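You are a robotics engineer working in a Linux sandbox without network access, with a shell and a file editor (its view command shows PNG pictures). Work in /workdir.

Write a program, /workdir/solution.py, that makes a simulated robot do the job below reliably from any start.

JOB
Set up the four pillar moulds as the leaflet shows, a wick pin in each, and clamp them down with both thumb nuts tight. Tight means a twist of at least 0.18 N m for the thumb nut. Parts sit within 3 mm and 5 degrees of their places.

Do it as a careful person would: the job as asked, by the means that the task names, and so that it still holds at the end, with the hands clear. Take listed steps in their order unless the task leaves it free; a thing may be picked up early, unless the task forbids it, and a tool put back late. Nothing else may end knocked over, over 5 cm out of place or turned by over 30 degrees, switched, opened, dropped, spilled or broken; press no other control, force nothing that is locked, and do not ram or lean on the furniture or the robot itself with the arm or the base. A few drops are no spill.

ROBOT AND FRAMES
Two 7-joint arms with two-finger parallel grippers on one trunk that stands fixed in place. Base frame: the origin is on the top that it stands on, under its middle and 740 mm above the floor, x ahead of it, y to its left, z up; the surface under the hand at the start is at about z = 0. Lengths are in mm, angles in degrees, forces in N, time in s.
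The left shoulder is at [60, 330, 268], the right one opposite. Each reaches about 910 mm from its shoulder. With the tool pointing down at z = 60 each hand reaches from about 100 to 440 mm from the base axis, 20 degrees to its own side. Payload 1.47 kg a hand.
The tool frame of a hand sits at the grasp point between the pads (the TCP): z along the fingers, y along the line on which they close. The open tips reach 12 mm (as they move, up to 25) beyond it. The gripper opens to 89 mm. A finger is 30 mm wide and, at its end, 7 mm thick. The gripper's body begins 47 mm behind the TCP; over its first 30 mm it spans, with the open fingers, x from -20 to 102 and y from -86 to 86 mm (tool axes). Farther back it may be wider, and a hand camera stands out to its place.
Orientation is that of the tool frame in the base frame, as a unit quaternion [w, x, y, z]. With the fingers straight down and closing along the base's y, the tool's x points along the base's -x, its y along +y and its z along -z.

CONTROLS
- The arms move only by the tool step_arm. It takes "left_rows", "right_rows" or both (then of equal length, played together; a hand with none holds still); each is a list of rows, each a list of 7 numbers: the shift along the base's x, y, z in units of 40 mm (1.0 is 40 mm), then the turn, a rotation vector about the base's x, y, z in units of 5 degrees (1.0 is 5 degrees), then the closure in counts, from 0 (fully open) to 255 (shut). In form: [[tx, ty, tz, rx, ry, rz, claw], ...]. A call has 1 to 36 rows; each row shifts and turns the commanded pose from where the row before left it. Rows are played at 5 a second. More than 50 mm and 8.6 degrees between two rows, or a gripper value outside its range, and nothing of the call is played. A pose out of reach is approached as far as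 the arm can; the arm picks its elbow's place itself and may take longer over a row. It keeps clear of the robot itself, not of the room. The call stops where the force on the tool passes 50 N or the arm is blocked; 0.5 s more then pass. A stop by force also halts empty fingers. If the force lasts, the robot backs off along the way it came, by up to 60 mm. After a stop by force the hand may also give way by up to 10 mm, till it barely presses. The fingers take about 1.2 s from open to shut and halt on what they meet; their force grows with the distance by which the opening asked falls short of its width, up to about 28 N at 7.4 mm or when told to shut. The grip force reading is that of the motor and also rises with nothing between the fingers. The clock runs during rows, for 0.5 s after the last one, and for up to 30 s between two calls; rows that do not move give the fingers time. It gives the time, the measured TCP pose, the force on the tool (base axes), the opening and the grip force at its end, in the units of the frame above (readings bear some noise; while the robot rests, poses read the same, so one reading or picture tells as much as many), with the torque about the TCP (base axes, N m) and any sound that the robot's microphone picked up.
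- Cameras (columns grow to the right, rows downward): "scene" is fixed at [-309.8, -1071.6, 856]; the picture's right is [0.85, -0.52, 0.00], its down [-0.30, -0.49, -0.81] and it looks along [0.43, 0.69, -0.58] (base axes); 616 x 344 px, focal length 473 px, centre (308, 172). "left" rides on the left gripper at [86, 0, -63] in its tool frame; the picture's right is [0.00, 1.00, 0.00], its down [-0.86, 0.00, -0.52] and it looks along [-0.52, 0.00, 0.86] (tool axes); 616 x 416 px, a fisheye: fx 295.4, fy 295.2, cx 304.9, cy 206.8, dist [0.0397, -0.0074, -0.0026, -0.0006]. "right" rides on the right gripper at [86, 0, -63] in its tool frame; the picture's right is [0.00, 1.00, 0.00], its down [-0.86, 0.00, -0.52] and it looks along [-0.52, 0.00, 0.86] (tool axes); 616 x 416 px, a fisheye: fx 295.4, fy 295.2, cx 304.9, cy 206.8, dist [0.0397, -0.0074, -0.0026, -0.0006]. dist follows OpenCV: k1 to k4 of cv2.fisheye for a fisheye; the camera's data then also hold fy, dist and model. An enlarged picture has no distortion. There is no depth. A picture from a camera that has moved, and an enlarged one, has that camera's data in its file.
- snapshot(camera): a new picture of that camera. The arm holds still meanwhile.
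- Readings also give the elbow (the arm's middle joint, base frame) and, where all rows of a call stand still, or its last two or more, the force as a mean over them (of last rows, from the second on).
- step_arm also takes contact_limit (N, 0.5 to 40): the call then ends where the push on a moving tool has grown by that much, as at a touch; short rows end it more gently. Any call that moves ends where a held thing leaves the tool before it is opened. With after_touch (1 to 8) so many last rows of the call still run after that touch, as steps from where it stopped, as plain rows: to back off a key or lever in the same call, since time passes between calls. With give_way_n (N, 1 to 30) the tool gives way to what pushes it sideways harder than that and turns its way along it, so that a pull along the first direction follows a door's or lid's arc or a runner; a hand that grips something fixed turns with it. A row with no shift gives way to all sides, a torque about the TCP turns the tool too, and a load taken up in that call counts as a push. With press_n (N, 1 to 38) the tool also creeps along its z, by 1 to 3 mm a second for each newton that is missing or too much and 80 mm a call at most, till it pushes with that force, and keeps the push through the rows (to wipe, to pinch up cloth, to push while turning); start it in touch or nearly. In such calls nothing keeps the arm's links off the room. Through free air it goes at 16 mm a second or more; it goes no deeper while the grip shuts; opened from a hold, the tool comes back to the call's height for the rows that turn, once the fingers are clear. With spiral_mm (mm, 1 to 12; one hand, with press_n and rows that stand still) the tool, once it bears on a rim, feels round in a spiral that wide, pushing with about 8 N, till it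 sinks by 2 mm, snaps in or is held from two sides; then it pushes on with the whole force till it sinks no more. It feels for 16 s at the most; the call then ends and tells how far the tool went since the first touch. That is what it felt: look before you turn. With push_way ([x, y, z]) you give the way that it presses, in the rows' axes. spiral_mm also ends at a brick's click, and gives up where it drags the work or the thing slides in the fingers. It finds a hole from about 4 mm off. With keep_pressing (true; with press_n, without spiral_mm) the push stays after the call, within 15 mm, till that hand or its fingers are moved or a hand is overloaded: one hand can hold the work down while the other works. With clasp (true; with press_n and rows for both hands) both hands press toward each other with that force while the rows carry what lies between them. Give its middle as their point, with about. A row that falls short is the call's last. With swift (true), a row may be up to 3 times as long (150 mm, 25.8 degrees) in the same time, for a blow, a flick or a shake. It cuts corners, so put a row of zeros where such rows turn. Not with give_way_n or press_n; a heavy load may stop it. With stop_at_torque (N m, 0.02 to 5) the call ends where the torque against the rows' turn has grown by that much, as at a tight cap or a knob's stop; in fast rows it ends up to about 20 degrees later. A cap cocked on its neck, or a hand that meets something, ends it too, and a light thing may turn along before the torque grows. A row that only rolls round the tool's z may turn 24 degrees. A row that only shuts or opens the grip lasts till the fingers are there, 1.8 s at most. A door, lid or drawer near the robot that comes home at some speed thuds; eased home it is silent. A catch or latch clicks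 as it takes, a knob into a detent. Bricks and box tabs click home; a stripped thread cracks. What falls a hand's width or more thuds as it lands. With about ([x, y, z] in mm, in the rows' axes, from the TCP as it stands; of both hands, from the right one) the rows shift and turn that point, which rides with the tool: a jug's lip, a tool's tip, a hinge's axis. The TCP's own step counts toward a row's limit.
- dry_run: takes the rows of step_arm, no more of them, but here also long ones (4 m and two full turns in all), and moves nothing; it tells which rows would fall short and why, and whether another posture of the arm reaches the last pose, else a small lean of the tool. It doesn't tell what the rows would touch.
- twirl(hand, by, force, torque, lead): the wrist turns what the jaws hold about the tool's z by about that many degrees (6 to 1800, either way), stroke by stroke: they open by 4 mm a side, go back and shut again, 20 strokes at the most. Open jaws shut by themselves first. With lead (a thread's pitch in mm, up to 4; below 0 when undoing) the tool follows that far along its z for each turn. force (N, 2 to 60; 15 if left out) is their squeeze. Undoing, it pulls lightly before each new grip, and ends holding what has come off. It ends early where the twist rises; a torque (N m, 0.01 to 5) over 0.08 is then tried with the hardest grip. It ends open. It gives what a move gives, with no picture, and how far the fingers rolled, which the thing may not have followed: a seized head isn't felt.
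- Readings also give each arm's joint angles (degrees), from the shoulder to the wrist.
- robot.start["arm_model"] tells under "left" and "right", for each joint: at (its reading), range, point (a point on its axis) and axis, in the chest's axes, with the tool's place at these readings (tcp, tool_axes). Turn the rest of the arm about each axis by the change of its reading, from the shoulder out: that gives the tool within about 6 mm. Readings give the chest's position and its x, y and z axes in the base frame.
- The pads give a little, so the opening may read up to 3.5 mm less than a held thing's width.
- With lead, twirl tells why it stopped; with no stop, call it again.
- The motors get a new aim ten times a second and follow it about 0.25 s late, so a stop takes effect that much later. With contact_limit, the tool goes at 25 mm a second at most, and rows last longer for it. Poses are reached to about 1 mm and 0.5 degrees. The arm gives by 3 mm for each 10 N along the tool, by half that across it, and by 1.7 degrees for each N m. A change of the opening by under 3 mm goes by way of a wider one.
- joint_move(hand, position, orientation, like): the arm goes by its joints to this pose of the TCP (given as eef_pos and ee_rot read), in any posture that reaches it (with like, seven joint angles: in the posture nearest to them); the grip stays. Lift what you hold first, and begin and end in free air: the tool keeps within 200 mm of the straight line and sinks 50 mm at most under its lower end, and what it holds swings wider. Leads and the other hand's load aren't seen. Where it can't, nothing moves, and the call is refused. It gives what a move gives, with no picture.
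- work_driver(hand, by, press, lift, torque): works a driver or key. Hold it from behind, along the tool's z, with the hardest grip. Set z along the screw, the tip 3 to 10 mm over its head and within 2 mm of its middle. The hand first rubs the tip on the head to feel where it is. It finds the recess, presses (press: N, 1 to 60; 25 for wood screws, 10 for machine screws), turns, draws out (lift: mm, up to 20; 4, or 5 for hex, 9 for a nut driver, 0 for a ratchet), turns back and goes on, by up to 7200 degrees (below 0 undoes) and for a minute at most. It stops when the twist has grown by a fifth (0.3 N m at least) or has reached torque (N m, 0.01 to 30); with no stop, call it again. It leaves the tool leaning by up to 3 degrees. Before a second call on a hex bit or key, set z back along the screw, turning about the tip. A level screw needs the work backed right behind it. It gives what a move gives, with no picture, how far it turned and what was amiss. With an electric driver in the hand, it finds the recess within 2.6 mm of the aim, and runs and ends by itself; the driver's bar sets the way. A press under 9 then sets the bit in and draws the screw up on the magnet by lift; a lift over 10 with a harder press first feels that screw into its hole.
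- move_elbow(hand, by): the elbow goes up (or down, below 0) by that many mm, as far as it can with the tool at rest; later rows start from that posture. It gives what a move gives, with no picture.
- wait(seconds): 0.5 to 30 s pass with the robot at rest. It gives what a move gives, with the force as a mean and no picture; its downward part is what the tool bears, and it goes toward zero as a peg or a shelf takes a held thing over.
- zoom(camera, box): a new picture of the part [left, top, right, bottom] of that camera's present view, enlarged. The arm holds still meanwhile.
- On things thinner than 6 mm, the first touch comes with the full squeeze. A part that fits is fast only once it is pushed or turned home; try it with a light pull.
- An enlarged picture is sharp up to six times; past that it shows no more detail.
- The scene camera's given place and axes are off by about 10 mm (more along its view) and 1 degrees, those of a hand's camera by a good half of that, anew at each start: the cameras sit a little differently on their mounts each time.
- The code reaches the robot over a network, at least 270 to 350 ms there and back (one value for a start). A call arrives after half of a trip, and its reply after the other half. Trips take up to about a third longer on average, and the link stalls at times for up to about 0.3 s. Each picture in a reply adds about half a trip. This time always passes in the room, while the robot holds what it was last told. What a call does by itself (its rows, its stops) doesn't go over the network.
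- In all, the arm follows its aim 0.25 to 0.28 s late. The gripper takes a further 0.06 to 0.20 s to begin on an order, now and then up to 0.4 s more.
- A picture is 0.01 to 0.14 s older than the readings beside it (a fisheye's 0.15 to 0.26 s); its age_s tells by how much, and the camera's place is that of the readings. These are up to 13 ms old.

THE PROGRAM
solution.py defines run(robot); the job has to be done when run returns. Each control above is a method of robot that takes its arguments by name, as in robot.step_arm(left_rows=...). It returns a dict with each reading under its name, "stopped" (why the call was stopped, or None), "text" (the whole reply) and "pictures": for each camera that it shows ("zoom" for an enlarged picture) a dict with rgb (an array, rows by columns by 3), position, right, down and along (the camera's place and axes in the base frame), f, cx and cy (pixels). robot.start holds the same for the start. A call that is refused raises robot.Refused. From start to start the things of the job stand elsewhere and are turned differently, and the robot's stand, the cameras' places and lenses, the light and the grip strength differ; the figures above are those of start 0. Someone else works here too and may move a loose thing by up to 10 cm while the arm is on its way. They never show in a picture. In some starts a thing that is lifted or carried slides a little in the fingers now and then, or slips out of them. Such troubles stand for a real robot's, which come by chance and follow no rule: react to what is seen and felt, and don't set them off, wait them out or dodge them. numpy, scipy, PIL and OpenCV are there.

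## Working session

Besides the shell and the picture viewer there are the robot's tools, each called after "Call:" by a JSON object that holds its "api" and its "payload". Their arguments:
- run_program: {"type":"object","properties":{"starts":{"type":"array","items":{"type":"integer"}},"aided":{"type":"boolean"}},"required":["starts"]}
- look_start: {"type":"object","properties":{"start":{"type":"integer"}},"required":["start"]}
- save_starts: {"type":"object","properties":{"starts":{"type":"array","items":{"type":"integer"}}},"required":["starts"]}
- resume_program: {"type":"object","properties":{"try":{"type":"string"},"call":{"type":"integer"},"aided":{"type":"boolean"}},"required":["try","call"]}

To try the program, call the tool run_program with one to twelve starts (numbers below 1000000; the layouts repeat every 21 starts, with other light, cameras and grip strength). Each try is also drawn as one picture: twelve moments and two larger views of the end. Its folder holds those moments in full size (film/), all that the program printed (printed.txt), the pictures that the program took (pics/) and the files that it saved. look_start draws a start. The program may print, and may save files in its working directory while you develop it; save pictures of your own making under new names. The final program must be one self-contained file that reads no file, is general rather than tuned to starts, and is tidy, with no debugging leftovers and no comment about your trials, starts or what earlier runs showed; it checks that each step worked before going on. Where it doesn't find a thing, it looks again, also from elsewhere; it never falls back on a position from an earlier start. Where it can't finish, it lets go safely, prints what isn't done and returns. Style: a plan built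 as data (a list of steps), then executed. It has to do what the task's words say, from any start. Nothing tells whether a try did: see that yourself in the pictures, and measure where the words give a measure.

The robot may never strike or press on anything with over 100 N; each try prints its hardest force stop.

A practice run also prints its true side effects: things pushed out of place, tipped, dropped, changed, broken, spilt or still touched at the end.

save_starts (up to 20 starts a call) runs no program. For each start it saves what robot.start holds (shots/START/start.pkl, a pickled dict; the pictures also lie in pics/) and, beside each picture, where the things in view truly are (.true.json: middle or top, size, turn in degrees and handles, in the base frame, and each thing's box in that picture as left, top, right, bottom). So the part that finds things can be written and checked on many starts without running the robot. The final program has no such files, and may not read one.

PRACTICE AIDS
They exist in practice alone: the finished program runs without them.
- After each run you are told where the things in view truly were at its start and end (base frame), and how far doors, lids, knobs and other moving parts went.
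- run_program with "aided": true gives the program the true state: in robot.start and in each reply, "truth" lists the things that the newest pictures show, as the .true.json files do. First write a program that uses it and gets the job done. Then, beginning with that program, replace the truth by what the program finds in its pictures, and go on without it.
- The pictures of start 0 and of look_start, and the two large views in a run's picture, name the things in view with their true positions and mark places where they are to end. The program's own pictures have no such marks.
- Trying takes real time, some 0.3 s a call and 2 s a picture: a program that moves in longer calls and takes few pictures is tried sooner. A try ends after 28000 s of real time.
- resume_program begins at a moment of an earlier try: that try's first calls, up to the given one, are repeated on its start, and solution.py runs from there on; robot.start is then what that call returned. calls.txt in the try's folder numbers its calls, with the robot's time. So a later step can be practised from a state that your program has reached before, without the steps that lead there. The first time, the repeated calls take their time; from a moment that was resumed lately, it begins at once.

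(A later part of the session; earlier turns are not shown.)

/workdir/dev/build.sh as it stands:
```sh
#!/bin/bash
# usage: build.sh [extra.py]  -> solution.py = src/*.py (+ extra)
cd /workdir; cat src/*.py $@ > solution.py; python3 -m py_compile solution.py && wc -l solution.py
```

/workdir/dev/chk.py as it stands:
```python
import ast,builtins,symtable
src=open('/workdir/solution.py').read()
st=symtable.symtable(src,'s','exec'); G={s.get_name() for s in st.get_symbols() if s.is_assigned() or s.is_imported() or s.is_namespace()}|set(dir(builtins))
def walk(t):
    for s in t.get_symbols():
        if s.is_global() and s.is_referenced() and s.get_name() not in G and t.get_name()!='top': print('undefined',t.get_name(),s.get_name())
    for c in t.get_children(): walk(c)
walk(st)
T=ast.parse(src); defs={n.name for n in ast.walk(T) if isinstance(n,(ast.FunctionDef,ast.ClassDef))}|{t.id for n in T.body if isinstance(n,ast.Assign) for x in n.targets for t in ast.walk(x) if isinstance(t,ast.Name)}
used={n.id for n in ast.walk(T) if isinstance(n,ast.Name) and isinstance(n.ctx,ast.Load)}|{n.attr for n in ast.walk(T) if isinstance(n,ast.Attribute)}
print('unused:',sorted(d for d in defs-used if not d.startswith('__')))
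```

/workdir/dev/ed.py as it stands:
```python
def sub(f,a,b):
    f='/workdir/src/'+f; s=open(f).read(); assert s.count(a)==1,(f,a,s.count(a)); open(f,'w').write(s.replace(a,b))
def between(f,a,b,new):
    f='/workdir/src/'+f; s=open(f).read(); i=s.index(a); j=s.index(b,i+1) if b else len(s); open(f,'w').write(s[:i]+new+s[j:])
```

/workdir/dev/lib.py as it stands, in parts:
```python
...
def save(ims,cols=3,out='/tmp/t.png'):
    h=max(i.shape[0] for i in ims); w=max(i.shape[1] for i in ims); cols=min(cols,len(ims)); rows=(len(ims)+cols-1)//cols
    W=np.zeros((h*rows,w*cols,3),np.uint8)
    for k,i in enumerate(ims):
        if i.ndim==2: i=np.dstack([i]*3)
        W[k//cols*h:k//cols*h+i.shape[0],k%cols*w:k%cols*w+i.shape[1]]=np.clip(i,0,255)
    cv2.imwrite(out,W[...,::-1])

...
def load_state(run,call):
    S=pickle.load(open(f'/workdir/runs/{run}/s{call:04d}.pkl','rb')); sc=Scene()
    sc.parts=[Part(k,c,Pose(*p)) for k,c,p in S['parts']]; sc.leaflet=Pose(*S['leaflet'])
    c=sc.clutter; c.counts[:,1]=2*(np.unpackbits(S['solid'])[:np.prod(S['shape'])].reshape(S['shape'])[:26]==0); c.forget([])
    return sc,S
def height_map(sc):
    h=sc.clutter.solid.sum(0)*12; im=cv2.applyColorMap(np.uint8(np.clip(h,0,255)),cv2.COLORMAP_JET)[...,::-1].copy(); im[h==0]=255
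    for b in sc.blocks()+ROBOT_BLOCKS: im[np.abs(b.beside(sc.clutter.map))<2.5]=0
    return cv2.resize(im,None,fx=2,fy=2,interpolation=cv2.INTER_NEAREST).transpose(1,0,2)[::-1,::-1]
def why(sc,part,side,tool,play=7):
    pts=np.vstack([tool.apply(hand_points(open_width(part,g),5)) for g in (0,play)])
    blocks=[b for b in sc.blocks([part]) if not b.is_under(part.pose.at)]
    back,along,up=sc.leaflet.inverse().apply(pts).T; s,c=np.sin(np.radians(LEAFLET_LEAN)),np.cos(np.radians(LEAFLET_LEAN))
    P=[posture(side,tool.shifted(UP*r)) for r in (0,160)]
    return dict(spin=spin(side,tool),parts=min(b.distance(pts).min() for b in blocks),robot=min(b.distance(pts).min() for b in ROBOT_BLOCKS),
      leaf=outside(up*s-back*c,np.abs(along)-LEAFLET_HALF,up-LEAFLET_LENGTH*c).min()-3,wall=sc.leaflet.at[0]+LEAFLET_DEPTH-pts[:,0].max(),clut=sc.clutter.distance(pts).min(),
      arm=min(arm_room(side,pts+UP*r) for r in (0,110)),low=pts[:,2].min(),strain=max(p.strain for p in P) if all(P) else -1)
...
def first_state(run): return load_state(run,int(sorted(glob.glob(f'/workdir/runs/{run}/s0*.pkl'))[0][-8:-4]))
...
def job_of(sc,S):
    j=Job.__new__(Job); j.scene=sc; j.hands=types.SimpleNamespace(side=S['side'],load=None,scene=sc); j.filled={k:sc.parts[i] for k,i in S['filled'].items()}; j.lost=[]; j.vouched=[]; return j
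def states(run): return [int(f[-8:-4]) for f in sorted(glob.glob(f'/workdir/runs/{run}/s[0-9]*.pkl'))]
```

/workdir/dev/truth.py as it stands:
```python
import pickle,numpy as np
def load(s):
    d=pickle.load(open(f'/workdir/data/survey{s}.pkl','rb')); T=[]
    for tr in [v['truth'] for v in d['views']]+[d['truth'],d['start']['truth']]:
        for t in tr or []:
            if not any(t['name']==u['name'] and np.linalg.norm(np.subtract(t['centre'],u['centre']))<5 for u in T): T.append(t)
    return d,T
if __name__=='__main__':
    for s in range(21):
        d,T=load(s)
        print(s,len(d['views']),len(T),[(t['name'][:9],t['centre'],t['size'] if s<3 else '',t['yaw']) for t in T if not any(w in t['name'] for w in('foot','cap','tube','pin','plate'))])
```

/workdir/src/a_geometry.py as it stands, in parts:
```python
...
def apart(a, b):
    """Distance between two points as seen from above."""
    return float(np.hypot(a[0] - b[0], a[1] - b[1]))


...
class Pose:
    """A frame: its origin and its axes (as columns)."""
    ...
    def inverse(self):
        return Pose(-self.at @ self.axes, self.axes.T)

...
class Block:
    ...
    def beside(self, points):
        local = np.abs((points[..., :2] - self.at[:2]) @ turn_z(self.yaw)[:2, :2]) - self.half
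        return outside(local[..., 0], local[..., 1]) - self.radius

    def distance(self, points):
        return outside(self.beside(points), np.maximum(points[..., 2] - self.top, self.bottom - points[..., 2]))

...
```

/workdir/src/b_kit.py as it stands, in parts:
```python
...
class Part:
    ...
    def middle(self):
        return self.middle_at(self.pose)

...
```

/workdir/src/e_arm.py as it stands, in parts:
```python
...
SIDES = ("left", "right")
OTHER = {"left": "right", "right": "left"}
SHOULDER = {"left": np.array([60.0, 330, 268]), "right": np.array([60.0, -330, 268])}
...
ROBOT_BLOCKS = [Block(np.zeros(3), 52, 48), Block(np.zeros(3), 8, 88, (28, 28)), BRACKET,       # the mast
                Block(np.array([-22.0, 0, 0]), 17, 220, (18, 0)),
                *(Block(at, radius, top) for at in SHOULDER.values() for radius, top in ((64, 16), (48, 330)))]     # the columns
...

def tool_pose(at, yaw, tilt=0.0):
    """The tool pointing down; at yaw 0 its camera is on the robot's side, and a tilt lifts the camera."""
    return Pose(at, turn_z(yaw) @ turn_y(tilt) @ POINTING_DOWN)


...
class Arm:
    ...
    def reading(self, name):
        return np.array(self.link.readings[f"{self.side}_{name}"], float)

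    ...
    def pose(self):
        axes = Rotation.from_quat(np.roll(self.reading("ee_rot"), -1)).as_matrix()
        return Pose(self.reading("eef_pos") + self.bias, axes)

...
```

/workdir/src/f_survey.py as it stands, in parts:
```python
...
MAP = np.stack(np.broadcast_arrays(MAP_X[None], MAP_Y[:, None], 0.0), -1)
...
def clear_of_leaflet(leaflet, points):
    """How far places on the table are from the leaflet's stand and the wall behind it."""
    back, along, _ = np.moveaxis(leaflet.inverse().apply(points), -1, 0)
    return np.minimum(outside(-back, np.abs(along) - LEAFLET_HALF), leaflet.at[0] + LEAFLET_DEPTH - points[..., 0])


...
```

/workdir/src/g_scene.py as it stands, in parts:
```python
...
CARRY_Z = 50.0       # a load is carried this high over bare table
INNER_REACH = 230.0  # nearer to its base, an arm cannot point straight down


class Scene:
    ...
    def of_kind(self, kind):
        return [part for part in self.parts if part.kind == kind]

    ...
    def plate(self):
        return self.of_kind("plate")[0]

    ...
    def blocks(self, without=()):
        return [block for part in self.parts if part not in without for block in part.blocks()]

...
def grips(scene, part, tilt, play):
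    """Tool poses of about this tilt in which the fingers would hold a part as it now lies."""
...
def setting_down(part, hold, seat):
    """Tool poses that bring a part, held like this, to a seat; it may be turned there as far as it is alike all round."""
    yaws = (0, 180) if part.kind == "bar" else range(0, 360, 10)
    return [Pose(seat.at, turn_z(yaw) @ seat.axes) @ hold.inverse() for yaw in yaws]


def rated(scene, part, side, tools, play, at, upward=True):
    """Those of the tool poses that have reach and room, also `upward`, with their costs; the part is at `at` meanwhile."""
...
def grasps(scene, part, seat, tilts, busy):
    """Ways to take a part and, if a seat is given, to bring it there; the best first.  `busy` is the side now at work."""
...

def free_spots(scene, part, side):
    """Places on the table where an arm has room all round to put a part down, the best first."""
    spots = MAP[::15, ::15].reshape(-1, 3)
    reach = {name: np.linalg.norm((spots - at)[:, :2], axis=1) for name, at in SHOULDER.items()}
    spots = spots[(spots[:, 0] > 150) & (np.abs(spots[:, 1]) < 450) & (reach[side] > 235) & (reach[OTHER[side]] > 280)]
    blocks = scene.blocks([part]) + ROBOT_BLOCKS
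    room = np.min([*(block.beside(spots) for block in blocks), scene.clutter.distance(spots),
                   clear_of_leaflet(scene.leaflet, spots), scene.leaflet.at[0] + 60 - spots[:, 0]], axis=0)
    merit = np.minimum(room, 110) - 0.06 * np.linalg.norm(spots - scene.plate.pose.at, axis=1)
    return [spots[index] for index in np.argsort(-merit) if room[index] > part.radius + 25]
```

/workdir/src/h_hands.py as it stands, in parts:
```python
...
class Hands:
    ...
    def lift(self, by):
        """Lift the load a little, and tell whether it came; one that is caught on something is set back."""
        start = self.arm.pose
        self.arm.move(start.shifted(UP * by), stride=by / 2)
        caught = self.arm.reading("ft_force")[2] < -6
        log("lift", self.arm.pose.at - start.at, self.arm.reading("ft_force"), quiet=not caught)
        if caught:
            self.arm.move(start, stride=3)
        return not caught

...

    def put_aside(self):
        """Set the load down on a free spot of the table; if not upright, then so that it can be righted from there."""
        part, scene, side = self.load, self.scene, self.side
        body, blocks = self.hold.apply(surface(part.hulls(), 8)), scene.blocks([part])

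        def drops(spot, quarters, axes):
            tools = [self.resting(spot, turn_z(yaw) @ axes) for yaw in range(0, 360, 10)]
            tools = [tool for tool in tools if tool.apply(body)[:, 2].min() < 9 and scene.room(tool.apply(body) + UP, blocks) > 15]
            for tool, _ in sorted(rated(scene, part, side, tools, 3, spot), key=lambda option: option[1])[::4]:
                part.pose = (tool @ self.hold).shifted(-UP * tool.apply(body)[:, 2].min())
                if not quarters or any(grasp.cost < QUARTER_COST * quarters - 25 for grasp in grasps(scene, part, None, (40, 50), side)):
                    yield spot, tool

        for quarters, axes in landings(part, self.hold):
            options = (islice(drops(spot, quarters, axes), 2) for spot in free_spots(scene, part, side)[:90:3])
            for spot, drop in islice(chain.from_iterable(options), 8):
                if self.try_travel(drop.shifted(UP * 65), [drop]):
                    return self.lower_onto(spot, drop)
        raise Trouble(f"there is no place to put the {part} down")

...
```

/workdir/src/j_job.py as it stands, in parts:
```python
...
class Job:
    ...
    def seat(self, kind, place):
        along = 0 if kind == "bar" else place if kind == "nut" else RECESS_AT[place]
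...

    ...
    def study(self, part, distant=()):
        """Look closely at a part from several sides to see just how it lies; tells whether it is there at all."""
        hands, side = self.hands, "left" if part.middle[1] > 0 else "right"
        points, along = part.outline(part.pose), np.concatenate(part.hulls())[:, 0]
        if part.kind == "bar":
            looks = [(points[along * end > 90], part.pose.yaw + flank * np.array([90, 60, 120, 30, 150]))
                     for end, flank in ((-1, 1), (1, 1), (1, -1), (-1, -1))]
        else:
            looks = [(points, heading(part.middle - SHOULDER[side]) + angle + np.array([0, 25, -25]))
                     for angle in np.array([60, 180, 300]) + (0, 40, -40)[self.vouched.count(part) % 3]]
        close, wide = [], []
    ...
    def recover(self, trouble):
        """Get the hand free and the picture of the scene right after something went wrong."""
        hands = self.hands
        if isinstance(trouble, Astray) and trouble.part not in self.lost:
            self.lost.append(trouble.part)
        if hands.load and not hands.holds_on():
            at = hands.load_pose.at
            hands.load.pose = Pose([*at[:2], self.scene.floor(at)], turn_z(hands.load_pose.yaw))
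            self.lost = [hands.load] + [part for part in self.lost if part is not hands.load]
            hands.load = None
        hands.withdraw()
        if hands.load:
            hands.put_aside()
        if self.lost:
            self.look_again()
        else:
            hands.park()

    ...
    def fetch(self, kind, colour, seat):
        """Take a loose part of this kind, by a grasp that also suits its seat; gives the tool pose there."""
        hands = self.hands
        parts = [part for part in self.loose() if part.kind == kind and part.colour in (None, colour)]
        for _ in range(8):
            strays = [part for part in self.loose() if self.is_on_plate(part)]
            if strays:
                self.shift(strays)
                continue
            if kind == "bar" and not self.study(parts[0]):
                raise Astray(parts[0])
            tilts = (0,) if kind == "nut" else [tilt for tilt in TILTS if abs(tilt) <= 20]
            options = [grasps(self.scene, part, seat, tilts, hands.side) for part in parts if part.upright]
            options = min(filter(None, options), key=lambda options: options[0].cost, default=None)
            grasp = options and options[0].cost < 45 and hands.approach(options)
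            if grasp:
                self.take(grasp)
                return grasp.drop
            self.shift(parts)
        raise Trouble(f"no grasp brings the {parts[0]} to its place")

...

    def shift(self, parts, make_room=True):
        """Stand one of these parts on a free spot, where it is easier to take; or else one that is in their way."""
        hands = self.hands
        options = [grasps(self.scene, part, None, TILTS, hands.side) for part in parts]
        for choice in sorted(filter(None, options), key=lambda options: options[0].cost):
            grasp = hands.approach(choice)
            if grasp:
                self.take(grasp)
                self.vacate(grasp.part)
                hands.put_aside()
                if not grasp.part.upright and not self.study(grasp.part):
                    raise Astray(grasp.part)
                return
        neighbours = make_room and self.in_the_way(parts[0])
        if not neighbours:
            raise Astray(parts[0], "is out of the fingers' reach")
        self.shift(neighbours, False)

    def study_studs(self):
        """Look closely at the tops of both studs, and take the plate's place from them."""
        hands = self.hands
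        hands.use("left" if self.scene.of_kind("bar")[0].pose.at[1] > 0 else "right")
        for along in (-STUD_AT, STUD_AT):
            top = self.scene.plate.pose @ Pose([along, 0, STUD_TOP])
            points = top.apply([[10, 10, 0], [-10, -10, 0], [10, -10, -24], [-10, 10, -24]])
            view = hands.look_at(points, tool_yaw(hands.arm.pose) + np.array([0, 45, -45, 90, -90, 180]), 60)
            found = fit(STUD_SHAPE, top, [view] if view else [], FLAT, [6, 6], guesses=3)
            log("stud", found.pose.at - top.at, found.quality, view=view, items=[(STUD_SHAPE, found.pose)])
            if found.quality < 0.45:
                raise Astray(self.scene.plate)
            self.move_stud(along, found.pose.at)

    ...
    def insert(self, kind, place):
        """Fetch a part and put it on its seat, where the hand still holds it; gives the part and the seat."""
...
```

```bash
cd /workdir; rm -f runs/028_*/pics/* runs/027_*/pics/*; for s in 91 106; do echo "=== $s"; awk '/STEP screw on/{p=1} p' runs/028_start$s/log.txt | grep -v "^hold\|^ready\|^station\|^likely\|^offset\|^seat\|^elbow" | awk '{k=$1 $2 $3 $4; if(k!=l) print; l=k}' | cut -c1-150 | head -100; done
```

```text
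=== 91
STEP screw on the nut at the red end call 147 t=292
== nut left 16.51 0.0 -100.0 20.0 316.1 [-63. -40. -14. 162.  -6.  77.  11.] 
see nut [-0.6   0.23  0.  ] 1.0 [034]
see nut [0.41 0.84 0.  ] 0.79 [035]
grip 28.2 28.0 [ 0.12 -1.05 -0.09] [ 0.8  0.4 -0.2] 
down [0.49 1.75 1.06] 1.06 [-0.9 -0.1  0.7] 
== nut left 0.31 0.0 0.0 0.0 353.6 [  24.   -4.   44.  136.    4.   48. -114.] 
see nut [-1.25  0.93  0.  ] 1.0 [037]
see nut [-0.99  0.19  0.  ] 0.87 [038]
grip 28.8 27.8 [-0.12 -0.56 -0.02] [-0.1 -0.1  0.3] 
touch [-0.58 -0.24  4.35] [-1.1 -0.6 -0.4] 
press 3.85 [-5.9  0.4  9.6] 
RESULT False True [-1.   0.5  0. ] None 
touch [-0.74 -0.7   3.78] [-0.7  0.  -0.2] 
press 3.48 [-4.2  1.9  6.9] 
RESULT False True [-0.1  0.4  0. ] None 
touch [-0.31 -0.22  0.59] [0.3 0.2 0.9] 
RESULT True True [ 0.  -0.7  0.7] None 
touch [0.07 1.05 4.48] [-1.1  0.4  0.5] 
press 3.87 [-5.  -0.7  8.4] 
RESULT False True [-0.3  0.5 -0.3] None 
touch [ 1.13 -1.21  0.59] [ 1.3 -0.6  0.3] 
RESULT True True [ 0.1 -0.2 -0.7] None 
touch [-0.7  -0.06  4.03] [-0.7 -1.8  1.1] 
press 3.23 [-3.  -3.6  7.3] 
RESULT False True [ 0.2  0.  -0.5] None 
touch [0.06 0.33 5.07] [-0.7 -0.2 -0.4] 
press 4.87 [-1.2 -0.4  7.2] 
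RESULT False True [-0.8  0.4  0.3] None 
touch [-0.1  -0.97  3.97] [ 1.2 -1.6  1.2] 
press 0.77 [ 2.8 -4.5  3.9] 
RESULT True True [-1.1  0.4 -0.9] None 
touch [-0.27 -0.15  4.71] [-1.2 -1.5  0.2] 
press 0.31 [ 1.5 -3.3  1.3] 
RESULT True True [-0.1  0.5  0.5] None 
touch [-0.62  0.22 -0.99] [ 1.6  2.8 -3.3] 
twirl 450 450.0 None None [345.57 275.33 165.41] 41.1 535.9 
gauge [-1.98  0.34 -1.51] 134.69 0.59 [059]
STEP run down the nut at the red end call 298 t=539
twirl 900 900.0 None None [346.08 275.21 162.11] 43.3 605.3 
gauge [-0.93  0.15 -2.61] 132.08 0.81 [061]
twirl 532.44 532.0 None None [344.18 275.41 162.02] 43.3 645.4 
gauge [-1.08  0.25 -1.4 ] 130.68 0.91 [063]
STEP screw on the nut at the blue end call 312 t=649
== nut left 53.33 20.0 -10.0 50.0 665.6 [  82.   10.  -24.  127.   38.   85. -151.] 
see nut [-0.09 -1.2   0.  ] 0.94 [065]
see nut [-0.54 -0.58  0.  ] 0.94 [066]
grip 29.5 27.7 [-0.12  0.31 -0.72] [ 0.4 -0.8 -0.2] 
down [ 0.37 -0.69  0.49] 0.44 [0.9 0.9 0.5] 
park ('left', array([  -6.6,  -49.7,   95.6,  160.6,  152.5,   38.9, -107.1])) 
== nut left 0.8 0.0 -210.0 0.0 715.3 [-18. -30.  82. 133.  36.  57.  12.] 
see nut [0.21 0.67 0.  ] 0.96 [068]
see nut [ 0.04 -0.51  0.  ] 0.9 [069]
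grip 28.5 28.2 [ 0.13  0.15 -0.81] [-0.7  0.2 -0.9] 
touch [ 0.46 -0.87  0.4 ] [ 0.4 -0.2  0.7] 
RESULT True True [-0.6  0.5 -0.3] None 
touch [0.68 0.1  4.17] [ 0.8 -0.4  0.1] 
press 3.67 [-1.1  3.2  7.2] 
RESULT False True [-0.5 -0.2 -0.2] None 
touch [0.52 0.39 3.56] [ 0.8 -0.8 -1.3] 
press 0.05 [ 3.2 -3.3  2.4] 
RESULT True True [ 0.2 -0.7 -0.8] None 
touch [ 0.58 -0.19  2.03] [-3.3  2.2 -0.4] 
press -0.18 [-5.   3.8  9.1] 
RESULT True True [-0.7 -0.1 -0.2] None 
touch [ 0.44 -0.75  3.72] [-0.2  0.4  0.3] 
press 3.31 [-3.7  2.5  7.4] 
RESULT False True [ 1.  -0.3  0.5] None 
touch [-0.39  1.54 -0.09] [ 1.1 -0.8  0. ] 
RESULT True True [ 0.  -0.2  0.1] None 
touch [-0.11 -0.32  3.51] [-1.1  0.1  0.1] 
press 3.2 [-0.3  2.9  6. ] 
RESULT False True [ 0.4  0.  -0.5] None 
touch [1.08 0.79 4.53] [ 0.4 -0.8  0.9] 
press 4.33 [-0.3  1.2  7.8] 
RESULT False True [ 0.4 -0.2 -0.2] None 
touch [ 0.03 -0.46 -0.43] [ 0.4 -0.3  1.7] 
RESULT True True [-0.4  0.1 -0.9] None 
touch [-0.65  0.01 -0.63] [ 0.4 -0.9  1.2] 
twirl 450 450.0 None None [361.94 -23.38 165.9 ] 42.4 896.2 
gauge [ 1.15  0.53 -2.  ] 134.2 0.87 [090]
STEP run down the nut at the blue end call 466 t=900
twirl 900 900.0 None None [363.84 -23.37 161.71] 43.1 958.5 
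gauge [-0.36 -0.97 -2.07] 132.14 0.75 [092]
twirl 552.89 553.0 None None [363.94 -23.48 160.21] 43.1 1006.1 
gauge [ 0.67  0.6  -1.64] 130.49 0.89 [094]
=== 106
STEP screw on the nut at the red end call 92 t=193
== nut left 3.28 0.0 -230.0 0.0 219.3 [  3. -37.  67. 147.  42.  57. -11.] 
see nut [1.   0.19 0.  ] 1.0 [025]
see nut [ 0.12 -0.38  0.  ] 0.97 [026]
grip 26.9 26.0 [-0.74 -0.06 -0.15] [-0.4 -0.1  1. ] 
touch [0.57 0.5  4.17] [-1.2 -0.1  0.2] 
press 3.67 [-3.7 -1.1  6.8] 
RESULT False True [ 0.7 -0.6 -1.2] None 
touch [-0.29 -0.72  5.48] [-0.2 -0.6  0.4] 
press 1.08 [2.4 1.2 1. ] 
RESULT True True [ 0.3 -0.5 -0.2] None 
touch [-0.11 -0.74  1.  ] [-0.2 -0.5  1. ] 
RESULT True True [ 0.6 -0.4 -0.8] None 
touch [ 0.37 -1.2   1.04] [ 0.7  1.5 -0.3] 
RESULT True True [-0.7  0.  -0.3] None 
touch [-0.04 -0.    2.65] [-3.4 -0.9 -0.5] 
press 1.35 [-6.1  0.4 10.1] 
RESULT True True [ 0.5 -0.1  0. ] None 
touch [ 0.03 -0.81  1.18] [0.7 0.6 1. ] 
press 1.18 [-2.2 -2.9  7.6] 
RESULT True True [ 0.1 -2.9 -5.6] None 
touch [-1.02  0.49  5.54] [-1.  -1.1  0.6] 
press 0.43 [-1.9 -3.5  4.1] 
RESULT True True [0.6 0.2 0. ] None 
TROUBLE the plate is not where it was 
down [ 0.88 -1.65  2.  ] 1.97 [0.  0.1 0.1] 
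park ('left', array([-42.9, -29.2, 111.3, 129.7,  39.8,  47.9,  11.2])) 
plate [394.12 130.75   0.  ] -95.24 0.74 0.91 524 11.76 
again [] 
STEP screw on the nut at the red end call 220 t=395
== nut left 3.31 0.0 -50.0 0.0 416.5 [-28.  26.  28. 103. -15.  55. 137.] 
see nut [-0.09  0.29  0.  ] 1.0 [048]
see nut [-1.75  0.46  0.  ] 0.94 [049]
grip 29.0 25.8 [ 0.17 -0.07  0.66] [1.4 0.4 1.2] 
touch [0.37 1.   1.58] [1.7 0.2 0.6] 
press 1.57 [-2.9  3.3  9. ] 
RESULT True True [-0.5 -0.2  0.3] None 
touch [ 0.32 -0.01  6.4 ] [-0.3  0.   1.1] 
press 6.29 [-2.   2.5  7.9] 
RESULT False True [-0.2  0.1 -0.8] None 
touch [ 0.89 -0.34  6.31] [0.4 0.3 0.3] 
press 6.21 [-3.3  0.7  9.1] 
RESULT False True [ 0.8  0.5 -0.2] None 
touch [ 0.81 -0.67  6.51] [0.3 0.1 0.4] 
press 6.41 [-2.  -1.2  8.1] 
RESULT False True [0.7 0.1 0.4] None 
touch [-0.31  0.26  6.22] [-0.2  0.3  0.2] 
press 6.31 [-3.5  0.6  8.7] 
RESULT False True [0.2 0.4 0.7] None 
touch [-0.11  0.64  4.82] [-1.4  0.9  0.5] 
press 4.31 [-3.6  3.3  8. ] 
RESULT False True [ 0.3 -0.2  0.2] None 
touch [-0.37  0.2   6.22] [ 0.3 -0.3  0.6] 
press 5.91 [-4.3  2.3  6.9] 
RESULT False True [0.4 0.1 0.5] None 
touch [ 0.33 -0.66  6.42] [-0.2 -0.5  0.4] 
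press 6.02 [-1.8 -1.2  7.8] 
RESULT False True [ 0.1 -0.3 -0.3] None 
touch [ 0.84 -0.53  6.33] [-0.6 -0.1  0.2] 
press 6.23 [-2.3 -0.6  7.5] 
RESULT False True [0.9 0.  0.3] None 
touch [-0.12  1.45  5.16] [-1.1 -0.1  0.7] 
press 4.65 [-4.1  3.5  8.1] 
stopped stopped in row 2 (left hand): it sank and bears again, or is held from two sides; the commanded pose is now the measured one None 
spiral 1.39 [0.2 0.5 0.2] stopped in row 2 (left hand): it sank and bears again, or is held from two sides; the commanded pose is now the measured one
twirl 450 450.0 None None [405.15 282.7  163.72] 43.6 598.2 
gauge [-0.88  0.49 -1.98] 134.22 0.83 [070]
STEP run down the nut at the red end call 359 t=602
twirl 900 900.0 None None [403.65 283.5  162.02] 43.0 670.6 
gauge [-1.58  2.33 -2.33] 131.9 0.94 [072]
twirl 466.74 467.0 None None [402.26 283.59 160.33] 43.0 706.8 
gauge [-2.05  0.61 -1.25] 130.65 0.84 [074]
STEP screw on the nut at the blue end call 372 t=710
== nut left 1.05 0.0 50.0 0.0 719.0 [ 61.   2.  10. 129.  -1.  48. -59.] 
see nut [-1.21  1.06  0.  ] 1.0 [076]
see nut [ 6.11 -3.93  0.  ] 0.05 [077]
TROUBLE the nut is not where it was 
plate [397.24 133.06   0.  ] -91.71 0.87 0.87 384 13.01 
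again ['nut'] 
study nut [ 210.05 -140.45    0.37] 0.0 1.81 0.84 1.0 [082]
STEP screw on the nut at the blue end call 410 t=784
== nut right 1.05 0.0 -170.0 0.0 795.5 [ 27. -46.  27. 168.  23.  57.  24.] 
see nut [0.3  0.54 0.  ] 0.97 [085]
see nut [0.86 0.14 0.  ] 0.9 [086]
grip 27.5 25.5 [0.71 0.77 0.56] [-0.4  0.2  1.5] 
touch [0.27 0.05 3.55] [ 0.1 -0.3  1.2] 
press 0.25 [ 0.8 -2.4  3.5] 
RESULT True True [-0.3 -0.8 -4.4] None 
touch [-0.18 -0.54 23.38] [ 0.5 -0.2 -6.1] 
press 19.87 [-0.1 -4.8 -2.3] 
press 17.98 [-0.1 -4.2 -2.1] 
press 13.78 [ 0.8 -4.7 -2.4] 
lift [-1.3  1.2  6.6] [ 0.6  2.3 -7.5] 
RESULT False False [ 0.  -2.7 -4. ] None 
twirl 450 100.0 the grip shut on nothing None [402.16 -25.39 179.  ] 0.0 857.6 
gauge [ 3.54 -8.77 -1.06] 135.14 0.9 [091]
STEP run down the nut at the blue end call 450 t=861
twirl 900 900.0 None None [402.57 -30.69 163.01] 42.2 928.5 
gauge [-0.1  -0.02 -2.25] 132.89 0.85 [093]
twirl 825.58 826.0 None None [402.67 -30.88 160.29] 41.3 988.8 
```

```bash
cd /workdir; awk '/STEP screw on the nut at the blue/{p=1} p' runs/028_start13/log.txt | cut -c1-260 | head -40; grep -n "lift\|RESULT.*False \[" runs/028_start{13,22}/log.txt; grep -n "RESULT" runs/028_start{13,22}/log.txt | awk '{print $2,$3,$(NF-1)}' | tr '\n' ';'
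```

```text
STEP screw on the nut at the blue end call 249 t=562
== nut left 18.93 0.0 -230.0 20.0 571.5 [ 42.   7.  43. 124.   7.  68.  32.] 
see nut [0.41 0.07 0.  ] 1.0 [053]
see nut [ 0.06 -0.02  0.  ] 0.72 [054]
grip 26.5 27.4 [ 0.43 -0.25 -0.34] [0.6 1.  0.2] 
hold [-0.45 -0.21 -0.32] [ 0.   -0.81  0.  ] 0.88 0.88 [055]
down [-1.11  0.99  0.78] 0.71 [ 0.7 -0.8  0.6] 
== nut right 3.02 0.0 -130.0 0.0 622.4 [-30. -15.  35. 147.  12.  46. -54.] 
see nut [ 0.03 -0.06  0.  ] 0.96 [056]
see nut [0.12 0.38 0.  ] 0.96 [057]
grip 26.5 27.6 [ 0.51 -0.46  0.38] [-1.  -0.9  1.9] 
hold [ 0.03 -0.38 -0.81] [-0.    0.01 -0.  ] 0.83 0.84 [058]
down [0.35 0.03 0.65] 0.64 [0.4 0.6 1.7] 
== nut right 0.12 0.0 -130.0 0.0 653.8 [-26. -15.  31. 146.  10.  48. -53.] 
see nut [-0.03 -0.16  0.  ] 0.96 [059]
see nut [-0.03  0.04  0.  ] 0.9 [060]
grip 29.0 28.5 [ 0.54 -0.51 -1.12] [0.  0.4 0. ] 
hold [-0.38 -0.43 -0.67] [ 0.   -1.22  0.  ] 0.9 0.9 [061]
down [ 0.29 -0.83  0.5 ] 0.49 [ 1.2 -0.1  0.2] 
== nut right 0.2 0.0 -130.0 0.0 686.0 [-20. -15.  25. 146.   8.  47. -52.] 
see nut [-0.77 -1.47  0.  ] 0.9 [062]
see nut [-0.32  0.01  0.  ] 0.91 [063]
grip 27.8 28.4 [0.06 0.27 0.99] [0.6 0.9 0. ] 
hold [-0.46 -0.21 -0.46] [-0.   -1.34 -0.  ] 0.88 0.88 [064]
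down [-1.2   0.31  0.44] 0.45 [0.3 0.4 0.3] 
== nut right 0.1 0.0 -130.0 0.0 718.3 [-16. -14.  21. 146.   7.  48. -51.] 
see nut [ 1.09 -1.18  0.  ] 0.89 [065]
see nut [-0.03  0.2   0.  ] 0.87 [066]
grip 29.3 28.1 [0.32 0.15 0.92] [ 0.6  0.5 -0.1] 
hold [-0.15 -0.2  -0.99] [-0.   -0.45  0.  ] 0.93 0.93 [067]
down [-0.11 -0.79  0.97] 0.95 [-1.   0.   0.3] 
== nut right 0.22 0.0 -130.0 0.0 747.3 [ -6. -14.  11. 146.   4.  47. -49.] 
see nut [-0.03  0.04  0.  ] 0.96 [068]
see nut [-0.19  0.41  0.  ] 0.94 [069]
grip 29.2 27.8 [ 0.    0.6  -0.62] [ 0.4  0.3 -0.5] 
hold [-0.02 -0.26 -0.89] [-0.   -0.09 -0.  ] 0.92 0.92 [070]
down [-0.16 -0.25  1.03] 1.0 [0.2 0.5 0.5] 
== nut right 0.16 0.0 -130.0 0.0 775.5 [  2. -13.   3. 146.   1.  48. -46.] 
see nut [-0.72 -0.42  0.  ] 0.91 [071]
see nut [0.19 0.26 0.  ] 0.89 [072]
runs/028_start22/log.txt:96:lift [-1.8  0.   1.7] [-1.1 -3.8 -6.9] 
runs/028_start22/log.txt:97:RESULT True False [-1.9 -0.2 -0.7] None 
False True -0.1];False True -0.1];False True 0.3];True True -0.7];True True -0.3];True True -0.2];True True 0.2];True True -0.4];False True -0.2];False True -0.5];True False -0.7];True True -0.1];True True ];False True -0.6];True True -0.7];True True -0.7];True True -0.5];True True 0.3];True True 0.1];True True -0.6];
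```

```bash
cd /workdir; cat > /tmp/a.py <<'E'
import sys; sys.path.insert(0,'dev')
exec(open('dev/lib.py').read())
print(states('028_start13'))
sc,S=load_state('028_start13',states('028_start13')[3])
job=job_of(sc,S)
nut=[p for p in sc.of_kind('nut') if p.pose.at[2]<50][0]; seat=job.seat('nut',150.)
print(nut.pose.at,seat.at, sc.plate.pose.at)
for side in SIDES:
    tools=grips(sc,nut,0,7); picks=rated(sc,nut,side,tools,7,nut.middle)
    print(side,len(picks),min([c for _,c in picks],default=None))
    if picks:
        hold=picks[0][0].inverse()@Pose(nut.pose.at); D=setting_down(nut,hold,seat)
        drops=rated(sc,nut,side,D,5,seat.at); print('drops',len(drops),min([c for _,c in drops],default=None))
        if side=='left': print(why(sc,nut,side,D[0],5))
print([(g.side,g.cost) for g in grasps(sc,nut,seat,(0,),'right')[:3]])
save([height_map(sc)])
E
python3 /tmp/a.py
```

```text
[99, 233, 249, 404, 562, 719, 874, 1033]
[ 420.71 -300.66    0.05] [341.15 281.59 136.2 ] [322.54 132.75   0.  ]
left 0 None
right 34 0.19733670231551295
drops 0 None
[]
```

```bash
cd /workdir; cat > /tmp/e.py <<'E'
exec(open('dev/ed.py').read())
sub('h_hands.py','''self.arm.reading("ft_force")[2] < -6''','''self.arm.reading("ft_force")[2] < (-6 if self.load.kind == "bar" else -4)''')
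sub('g_scene.py','''INNER_REACH = 230.0  # nearer to its base, an arm cannot point straight down
''','''INNER_REACH = 230.0  # nearer to its base, an arm cannot point straight down
OUTER_REACH = 630.0  # nor can it much farther out
''')
between('g_scene.py','def free_spots','    blocks = scene.blocks([part]) + ROBOT','''def free_spots(scene, part, side, taker):
    """Places on the table where one arm has room to put a part down and the `taker` gets at it, the best first."""
    spots = MAP[::15, ::15].reshape(-1, 3)
    reach = {name: np.linalg.norm((spots - at)[:, :2], axis=1) for name, at in SHOULDER.items()}
    spots = spots[(spots[:, 0] > 150) & (np.abs(spots[:, 1]) < 450) & (reach[side] > 235) & (reach[OTHER[side]] > 280)
                  & (np.maximum(reach[side], reach[taker]) < OUTER_REACH)]
''')
sub('h_hands.py','def put_aside(self):','def put_aside(self, taker=None):')
sub('h_hands.py','free_spots(scene, part, side)[:90:3]','free_spots(scene, part, side, taker or side)[:90:3]')
sub('j_job.py','def shift(self, parts, make_room=True):','def shift(self, parts, taker=None, make_room=True):')
sub('j_job.py','''                hands.put_aside()
                if not grasp''','''                hands.put_aside(taker)
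                if not grasp''')
sub('j_job.py','self.shift(neighbours, False)','self.shift(neighbours, make_room=False)')
sub('j_job.py','''            self.shift(parts)
''','''            self.shift(parts, side_for(seat.at))
''')
sub('j_job.py','''"left" if part.middle[1] > 0 else "right"''','side_for(part.middle)')
sub('j_job.py','''"left" if self.scene.of_kind("bar")[0].pose.at[1] > 0 else "right"''','''side_for(self.scene.of_kind("bar")[0].middle)''')
sub('e_arm.py','''def tool_pose(at''','''def side_for(point):
    """The side of the arm that is nearer to a point."""
    return "left" if point[1] > 0 else "right"


def tool_pose(at''')
E
python3 /tmp/e.py; cat > /tmp/a.py <<'E'
import sys; sys.path.insert(0,'dev')
exec(open('dev/lib.py').read())
for run in ['028_start13']+[r[5:] for r in sorted(glob.glob('runs/026*'))]:
    sc,S=first_state(run)
    p=[q for q in sc.parts if q.kind=='foot' and q.colour=='red'][0]
    out=[]
    for side,t in (('right','left'),('left','left'),('left','right')):
        F=free_spots(sc,p,side,t); b=sc.blocks([p])+ROBOT_BLOCKS
        out.append((len(F),F[0][:2] if F else None, round(min(min(x.beside(F[0]) for x in b),sc.clutter.distance(F[0][None])[0])) if F else None))
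    print(run,out)
E
python3 /tmp/a.py; cat dev/x_mix.py dev/modes.py
```

```text
028_start13 [(10, array([180., -30.]), 86), (7, array([180., -30.]), 86), (6, array([180., -30.]), 86)]
026_start101 [(2, array([ 300., -240.]), 61), (6, array([270., 210.]), 60), (3, array([270., 210.]), 60)]
026_start106 [(9, array([ 180., -120.]), 104), (12, array([240., -90.]), 84), (8, array([240., -90.]), 84)]
026_start107 [(0, None, None), (2, array([390., 330.]), 54), (0, None, None)]
026_start128 [(0, None, None), (1, array([390., 330.]), 54), (0, None, None)]
026_start77 [(10, array([ 300., -210.]), 97), (6, array([ 330., -210.]), 79), (6, array([ 330., -210.]), 79)]
026_start84 [(21, array([390., 180.]), 107), (29, array([390., 180.]), 107), (20, array([390., 180.]), 107)]
026_start87 [(15, array([180.,   0.]), 86), (18, array([180.,   0.]), 86), (12, array([180.,   0.]), 86)]
026_start91 [(18, array([210.,  90.]), 101), (23, array([180.,  90.]), 110), (20, array([180.,  90.]), 110)]
026_start93 [(14, array([ 270., -210.]), 102), (5, array([210., -30.]), 58), (5, array([210., -30.]), 58)]
026_start94 [(27, array([210.,   0.]), 111), (38, array([210.,   0.]), 111), (24, array([210.,   0.]), 111)]
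026_start96 [(28, array([ 330., -180.]), 108), (39, array([ 330., -180.]), 108), (25, array([ 330., -180.]), 108)]
026_start99 [(3, array([180.,  60.]), 74), (14, array([180., 120.]), 82), (5, array([180., 120.]), 82)]
import os,traceback
INJECT=[]; RNG=np.random.default_rng(0)
_travel=Hands.travel
def _dropping(self,goal):
    if self.load and INJECT and INJECT[0][0]==self.load.kind and (INJECT[0][1] in (None,self.load.colour)):
        INJECT.pop(0); arm=self.arm; poses=self.route(goal)
        if poses:
            rows=arm.rows_along(poses); k=int(RNG.integers(1,max(len(rows)-2,2))); rows=[list(r) for r in rows[:k+2]]
            for r in rows[k:]: r[6]=float(max(0,(FULL_OPENING-self.load.width-25)/CLAW_STEP))
            arm.play(rows); arm.still(2) if False else None
            arm.play([[0,0,0,0,0,0,rows[-1][6]]]*2); arm.set_fingers(0)
            log("INJECT",self.load,self.load_pose.at,k,len(poses),arm.opening)
            raise Trouble("dropped on purpose")
    _travel(self,goal)
Hands.travel=_dropping
def drop_tests(job,kinds):
    hands,sc=job.hands,job.scene
    for kind in kinds:
        colour=COLOURS[RNG.integers(4)]; place={"nut":STUD_AT,"bar":None}.get(kind,colour)
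        INJECT[:]=[(kind,None)]; trouble=None; part=None; log("STEP drop",kind,colour,job=job)
        try:
          for n in range(7):
            try:
                if trouble:
                    job.recover(trouble); trouble=None
                if part is None or INJECT:
                    seat=job.seat(kind,place); drop=job.fetch(kind,colour,seat); part=hands.load
                    hands.travel(hands.tool_for(seat,drop).shifted(UP*(152-seat.at[2])))
                else:
                    log("STEP regain",part,part.pose.at,part.pose.lean,job=job)
                    for _ in range(6):
                        if part.upright and sc.plate.blocks()[0].beside(part.outline(part.pose)).min()>=0: break
                        job.shift([part]); 
                        if kind=="bar" and not job.study(part): raise Astray(part)
                    if not job.study(part) or not part.upright: raise Astray(part)
                    log("RESULT ok",part,n); job.vouched.clear(); break
            except Trouble as t:
                log("TROUBLE",t); trouble=t
          else: raise Stuck("too many")
        except Stuck as t:
            log("RESULT fail",part,t,job=job)
            if hands.load: return
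            job.lost.clear()
            if part: sc.parts.remove(part)
_work=work
def work(job,plan):
    global RNG
    start=int(os.getcwd().split('start')[-1]); RNG=np.random.default_rng(start)
    mode=MODES.get(start); log("MODE",start,mode)
    if mode and mode[0]=="drop": return drop_tests(job,mode[1])
    if mode: INJECT[:]=mode[1]
    _work(job,plan)
MODES={}
```

```bash
cd /workdir; cat > /tmp/e.py <<'E'
exec(open('dev/ed.py').read())
between('g_scene.py','def free_spots',None,'''def free_spots(scene, part, side, taker):
    """Places on the table where one arm has room to put a part down and the `taker` gets at it, the best first."""
    spots = MAP[::8, ::8].reshape(-1, 3)
    x, y, _ = spots.T
    reach = {name: np.linalg.norm((spots - at)[:, :2], axis=1) for name, at in SHOULDER.items()}
    awkward = np.max([0 * x, 150 - x, np.abs(y) - 450, INNER_REACH + 5 - reach[side], INNER_REACH + 50 - reach[OTHER[side]],
                      reach[side] - OUTER_REACH, reach[taker] - OUTER_REACH], axis=0)
    room = np.min([*(block.beside(spots) for block in scene.blocks([part]) + ROBOT_BLOCKS), scene.clutter.distance(spots),
                   clear_of_leaflet(scene.leaflet, spots), scene.leaflet.at[0] + 60 - x], axis=0)
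    merit = np.minimum(room, 110) - 0.06 * np.linalg.norm(spots - scene.plate.pose.at, axis=1) - awkward - 70 * (awkward > 0)
    chosen = []
    for index in np.argsort(-merit):
        if room[index] > part.radius + 18 and awkward[index] < 110 and all(apart(spots[index], spot) > 35 for spot in chosen):
            chosen.append(spots[index])
    return chosen[:30]


''')
sub('h_hands.py','taker or side)[:90:3]','taker or side)')
E
python3 /tmp/e.py; time python3 /tmp/a.py
```

```text
028_start13 [(30, array([168., -48.]), 94), (30, array([168., -48.]), 94), (30, array([168., -48.]), 94)]
026_start101 [(30, array([ 328., -240.]), 69), (30, array([264., 448.]), 115), (30, array([264., 208.]), 66)]
026_start106 [(30, array([ 152., -112.]), 99), (30, array([152., 112.]), 95), (30, array([152., 112.]), 95)]
026_start107 [(30, array([152.,  16.]), 55), (30, array([152.,  16.]), 55), (23, array([152.,  16.]), 55)]
026_start128 [(30, array([152.,  32.]), 55), (30, array([152.,  32.]), 55), (22, array([152.,  32.]), 55)]
026_start77 [(30, array([ 280., -224.]), 104), (30, array([ 312., -192.]), 83), (30, array([ 312., -192.]), 83)]
026_start84 [(30, array([392., 176.]), 106), (30, array([392., 176.]), 106), (30, array([392., 176.]), 106)]
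026_start87 [(30, array([184.,  16.]), 96), (30, array([184.,  16.]), 96), (30, array([184.,  16.]), 96)]
026_start91 [(30, array([216.,  80.]), 108), (30, array([216.,  80.]), 108), (30, array([216.,  80.]), 108)]
026_start93 [(30, array([ 280., -240.]), 114), (30, array([ 328., -240.]), 88), (30, array([ 328., -240.]), 88)]
026_start94 [(30, array([200.,   0.]), 117), (30, array([200.,   0.]), 117), (30, array([200.,   0.]), 117)]
026_start96 [(30, array([ 328., -176.]), 108), (30, array([ 328., -176.]), 108), (30, array([ 328., -176.]), 108)]
026_start99 [(30, array([168.,  64.]), 86), (30, array([152., 112.]), 107), (30, array([152., 112.]), 107)]
real	0m4.022s
user	0m3.452s
sys	0m0.495s
```

```bash
cd /workdir; dev/build.sh dev/dbg.py; python3 dev/chk.py; rm -rf bak/src_029; cp -r src bak/src_029; rm -rf runs/022_* runs/025_*/v*.pkl
du -sh runs
```

```text
2515 solution.py
unused: ['run']
1.9G	runs
```

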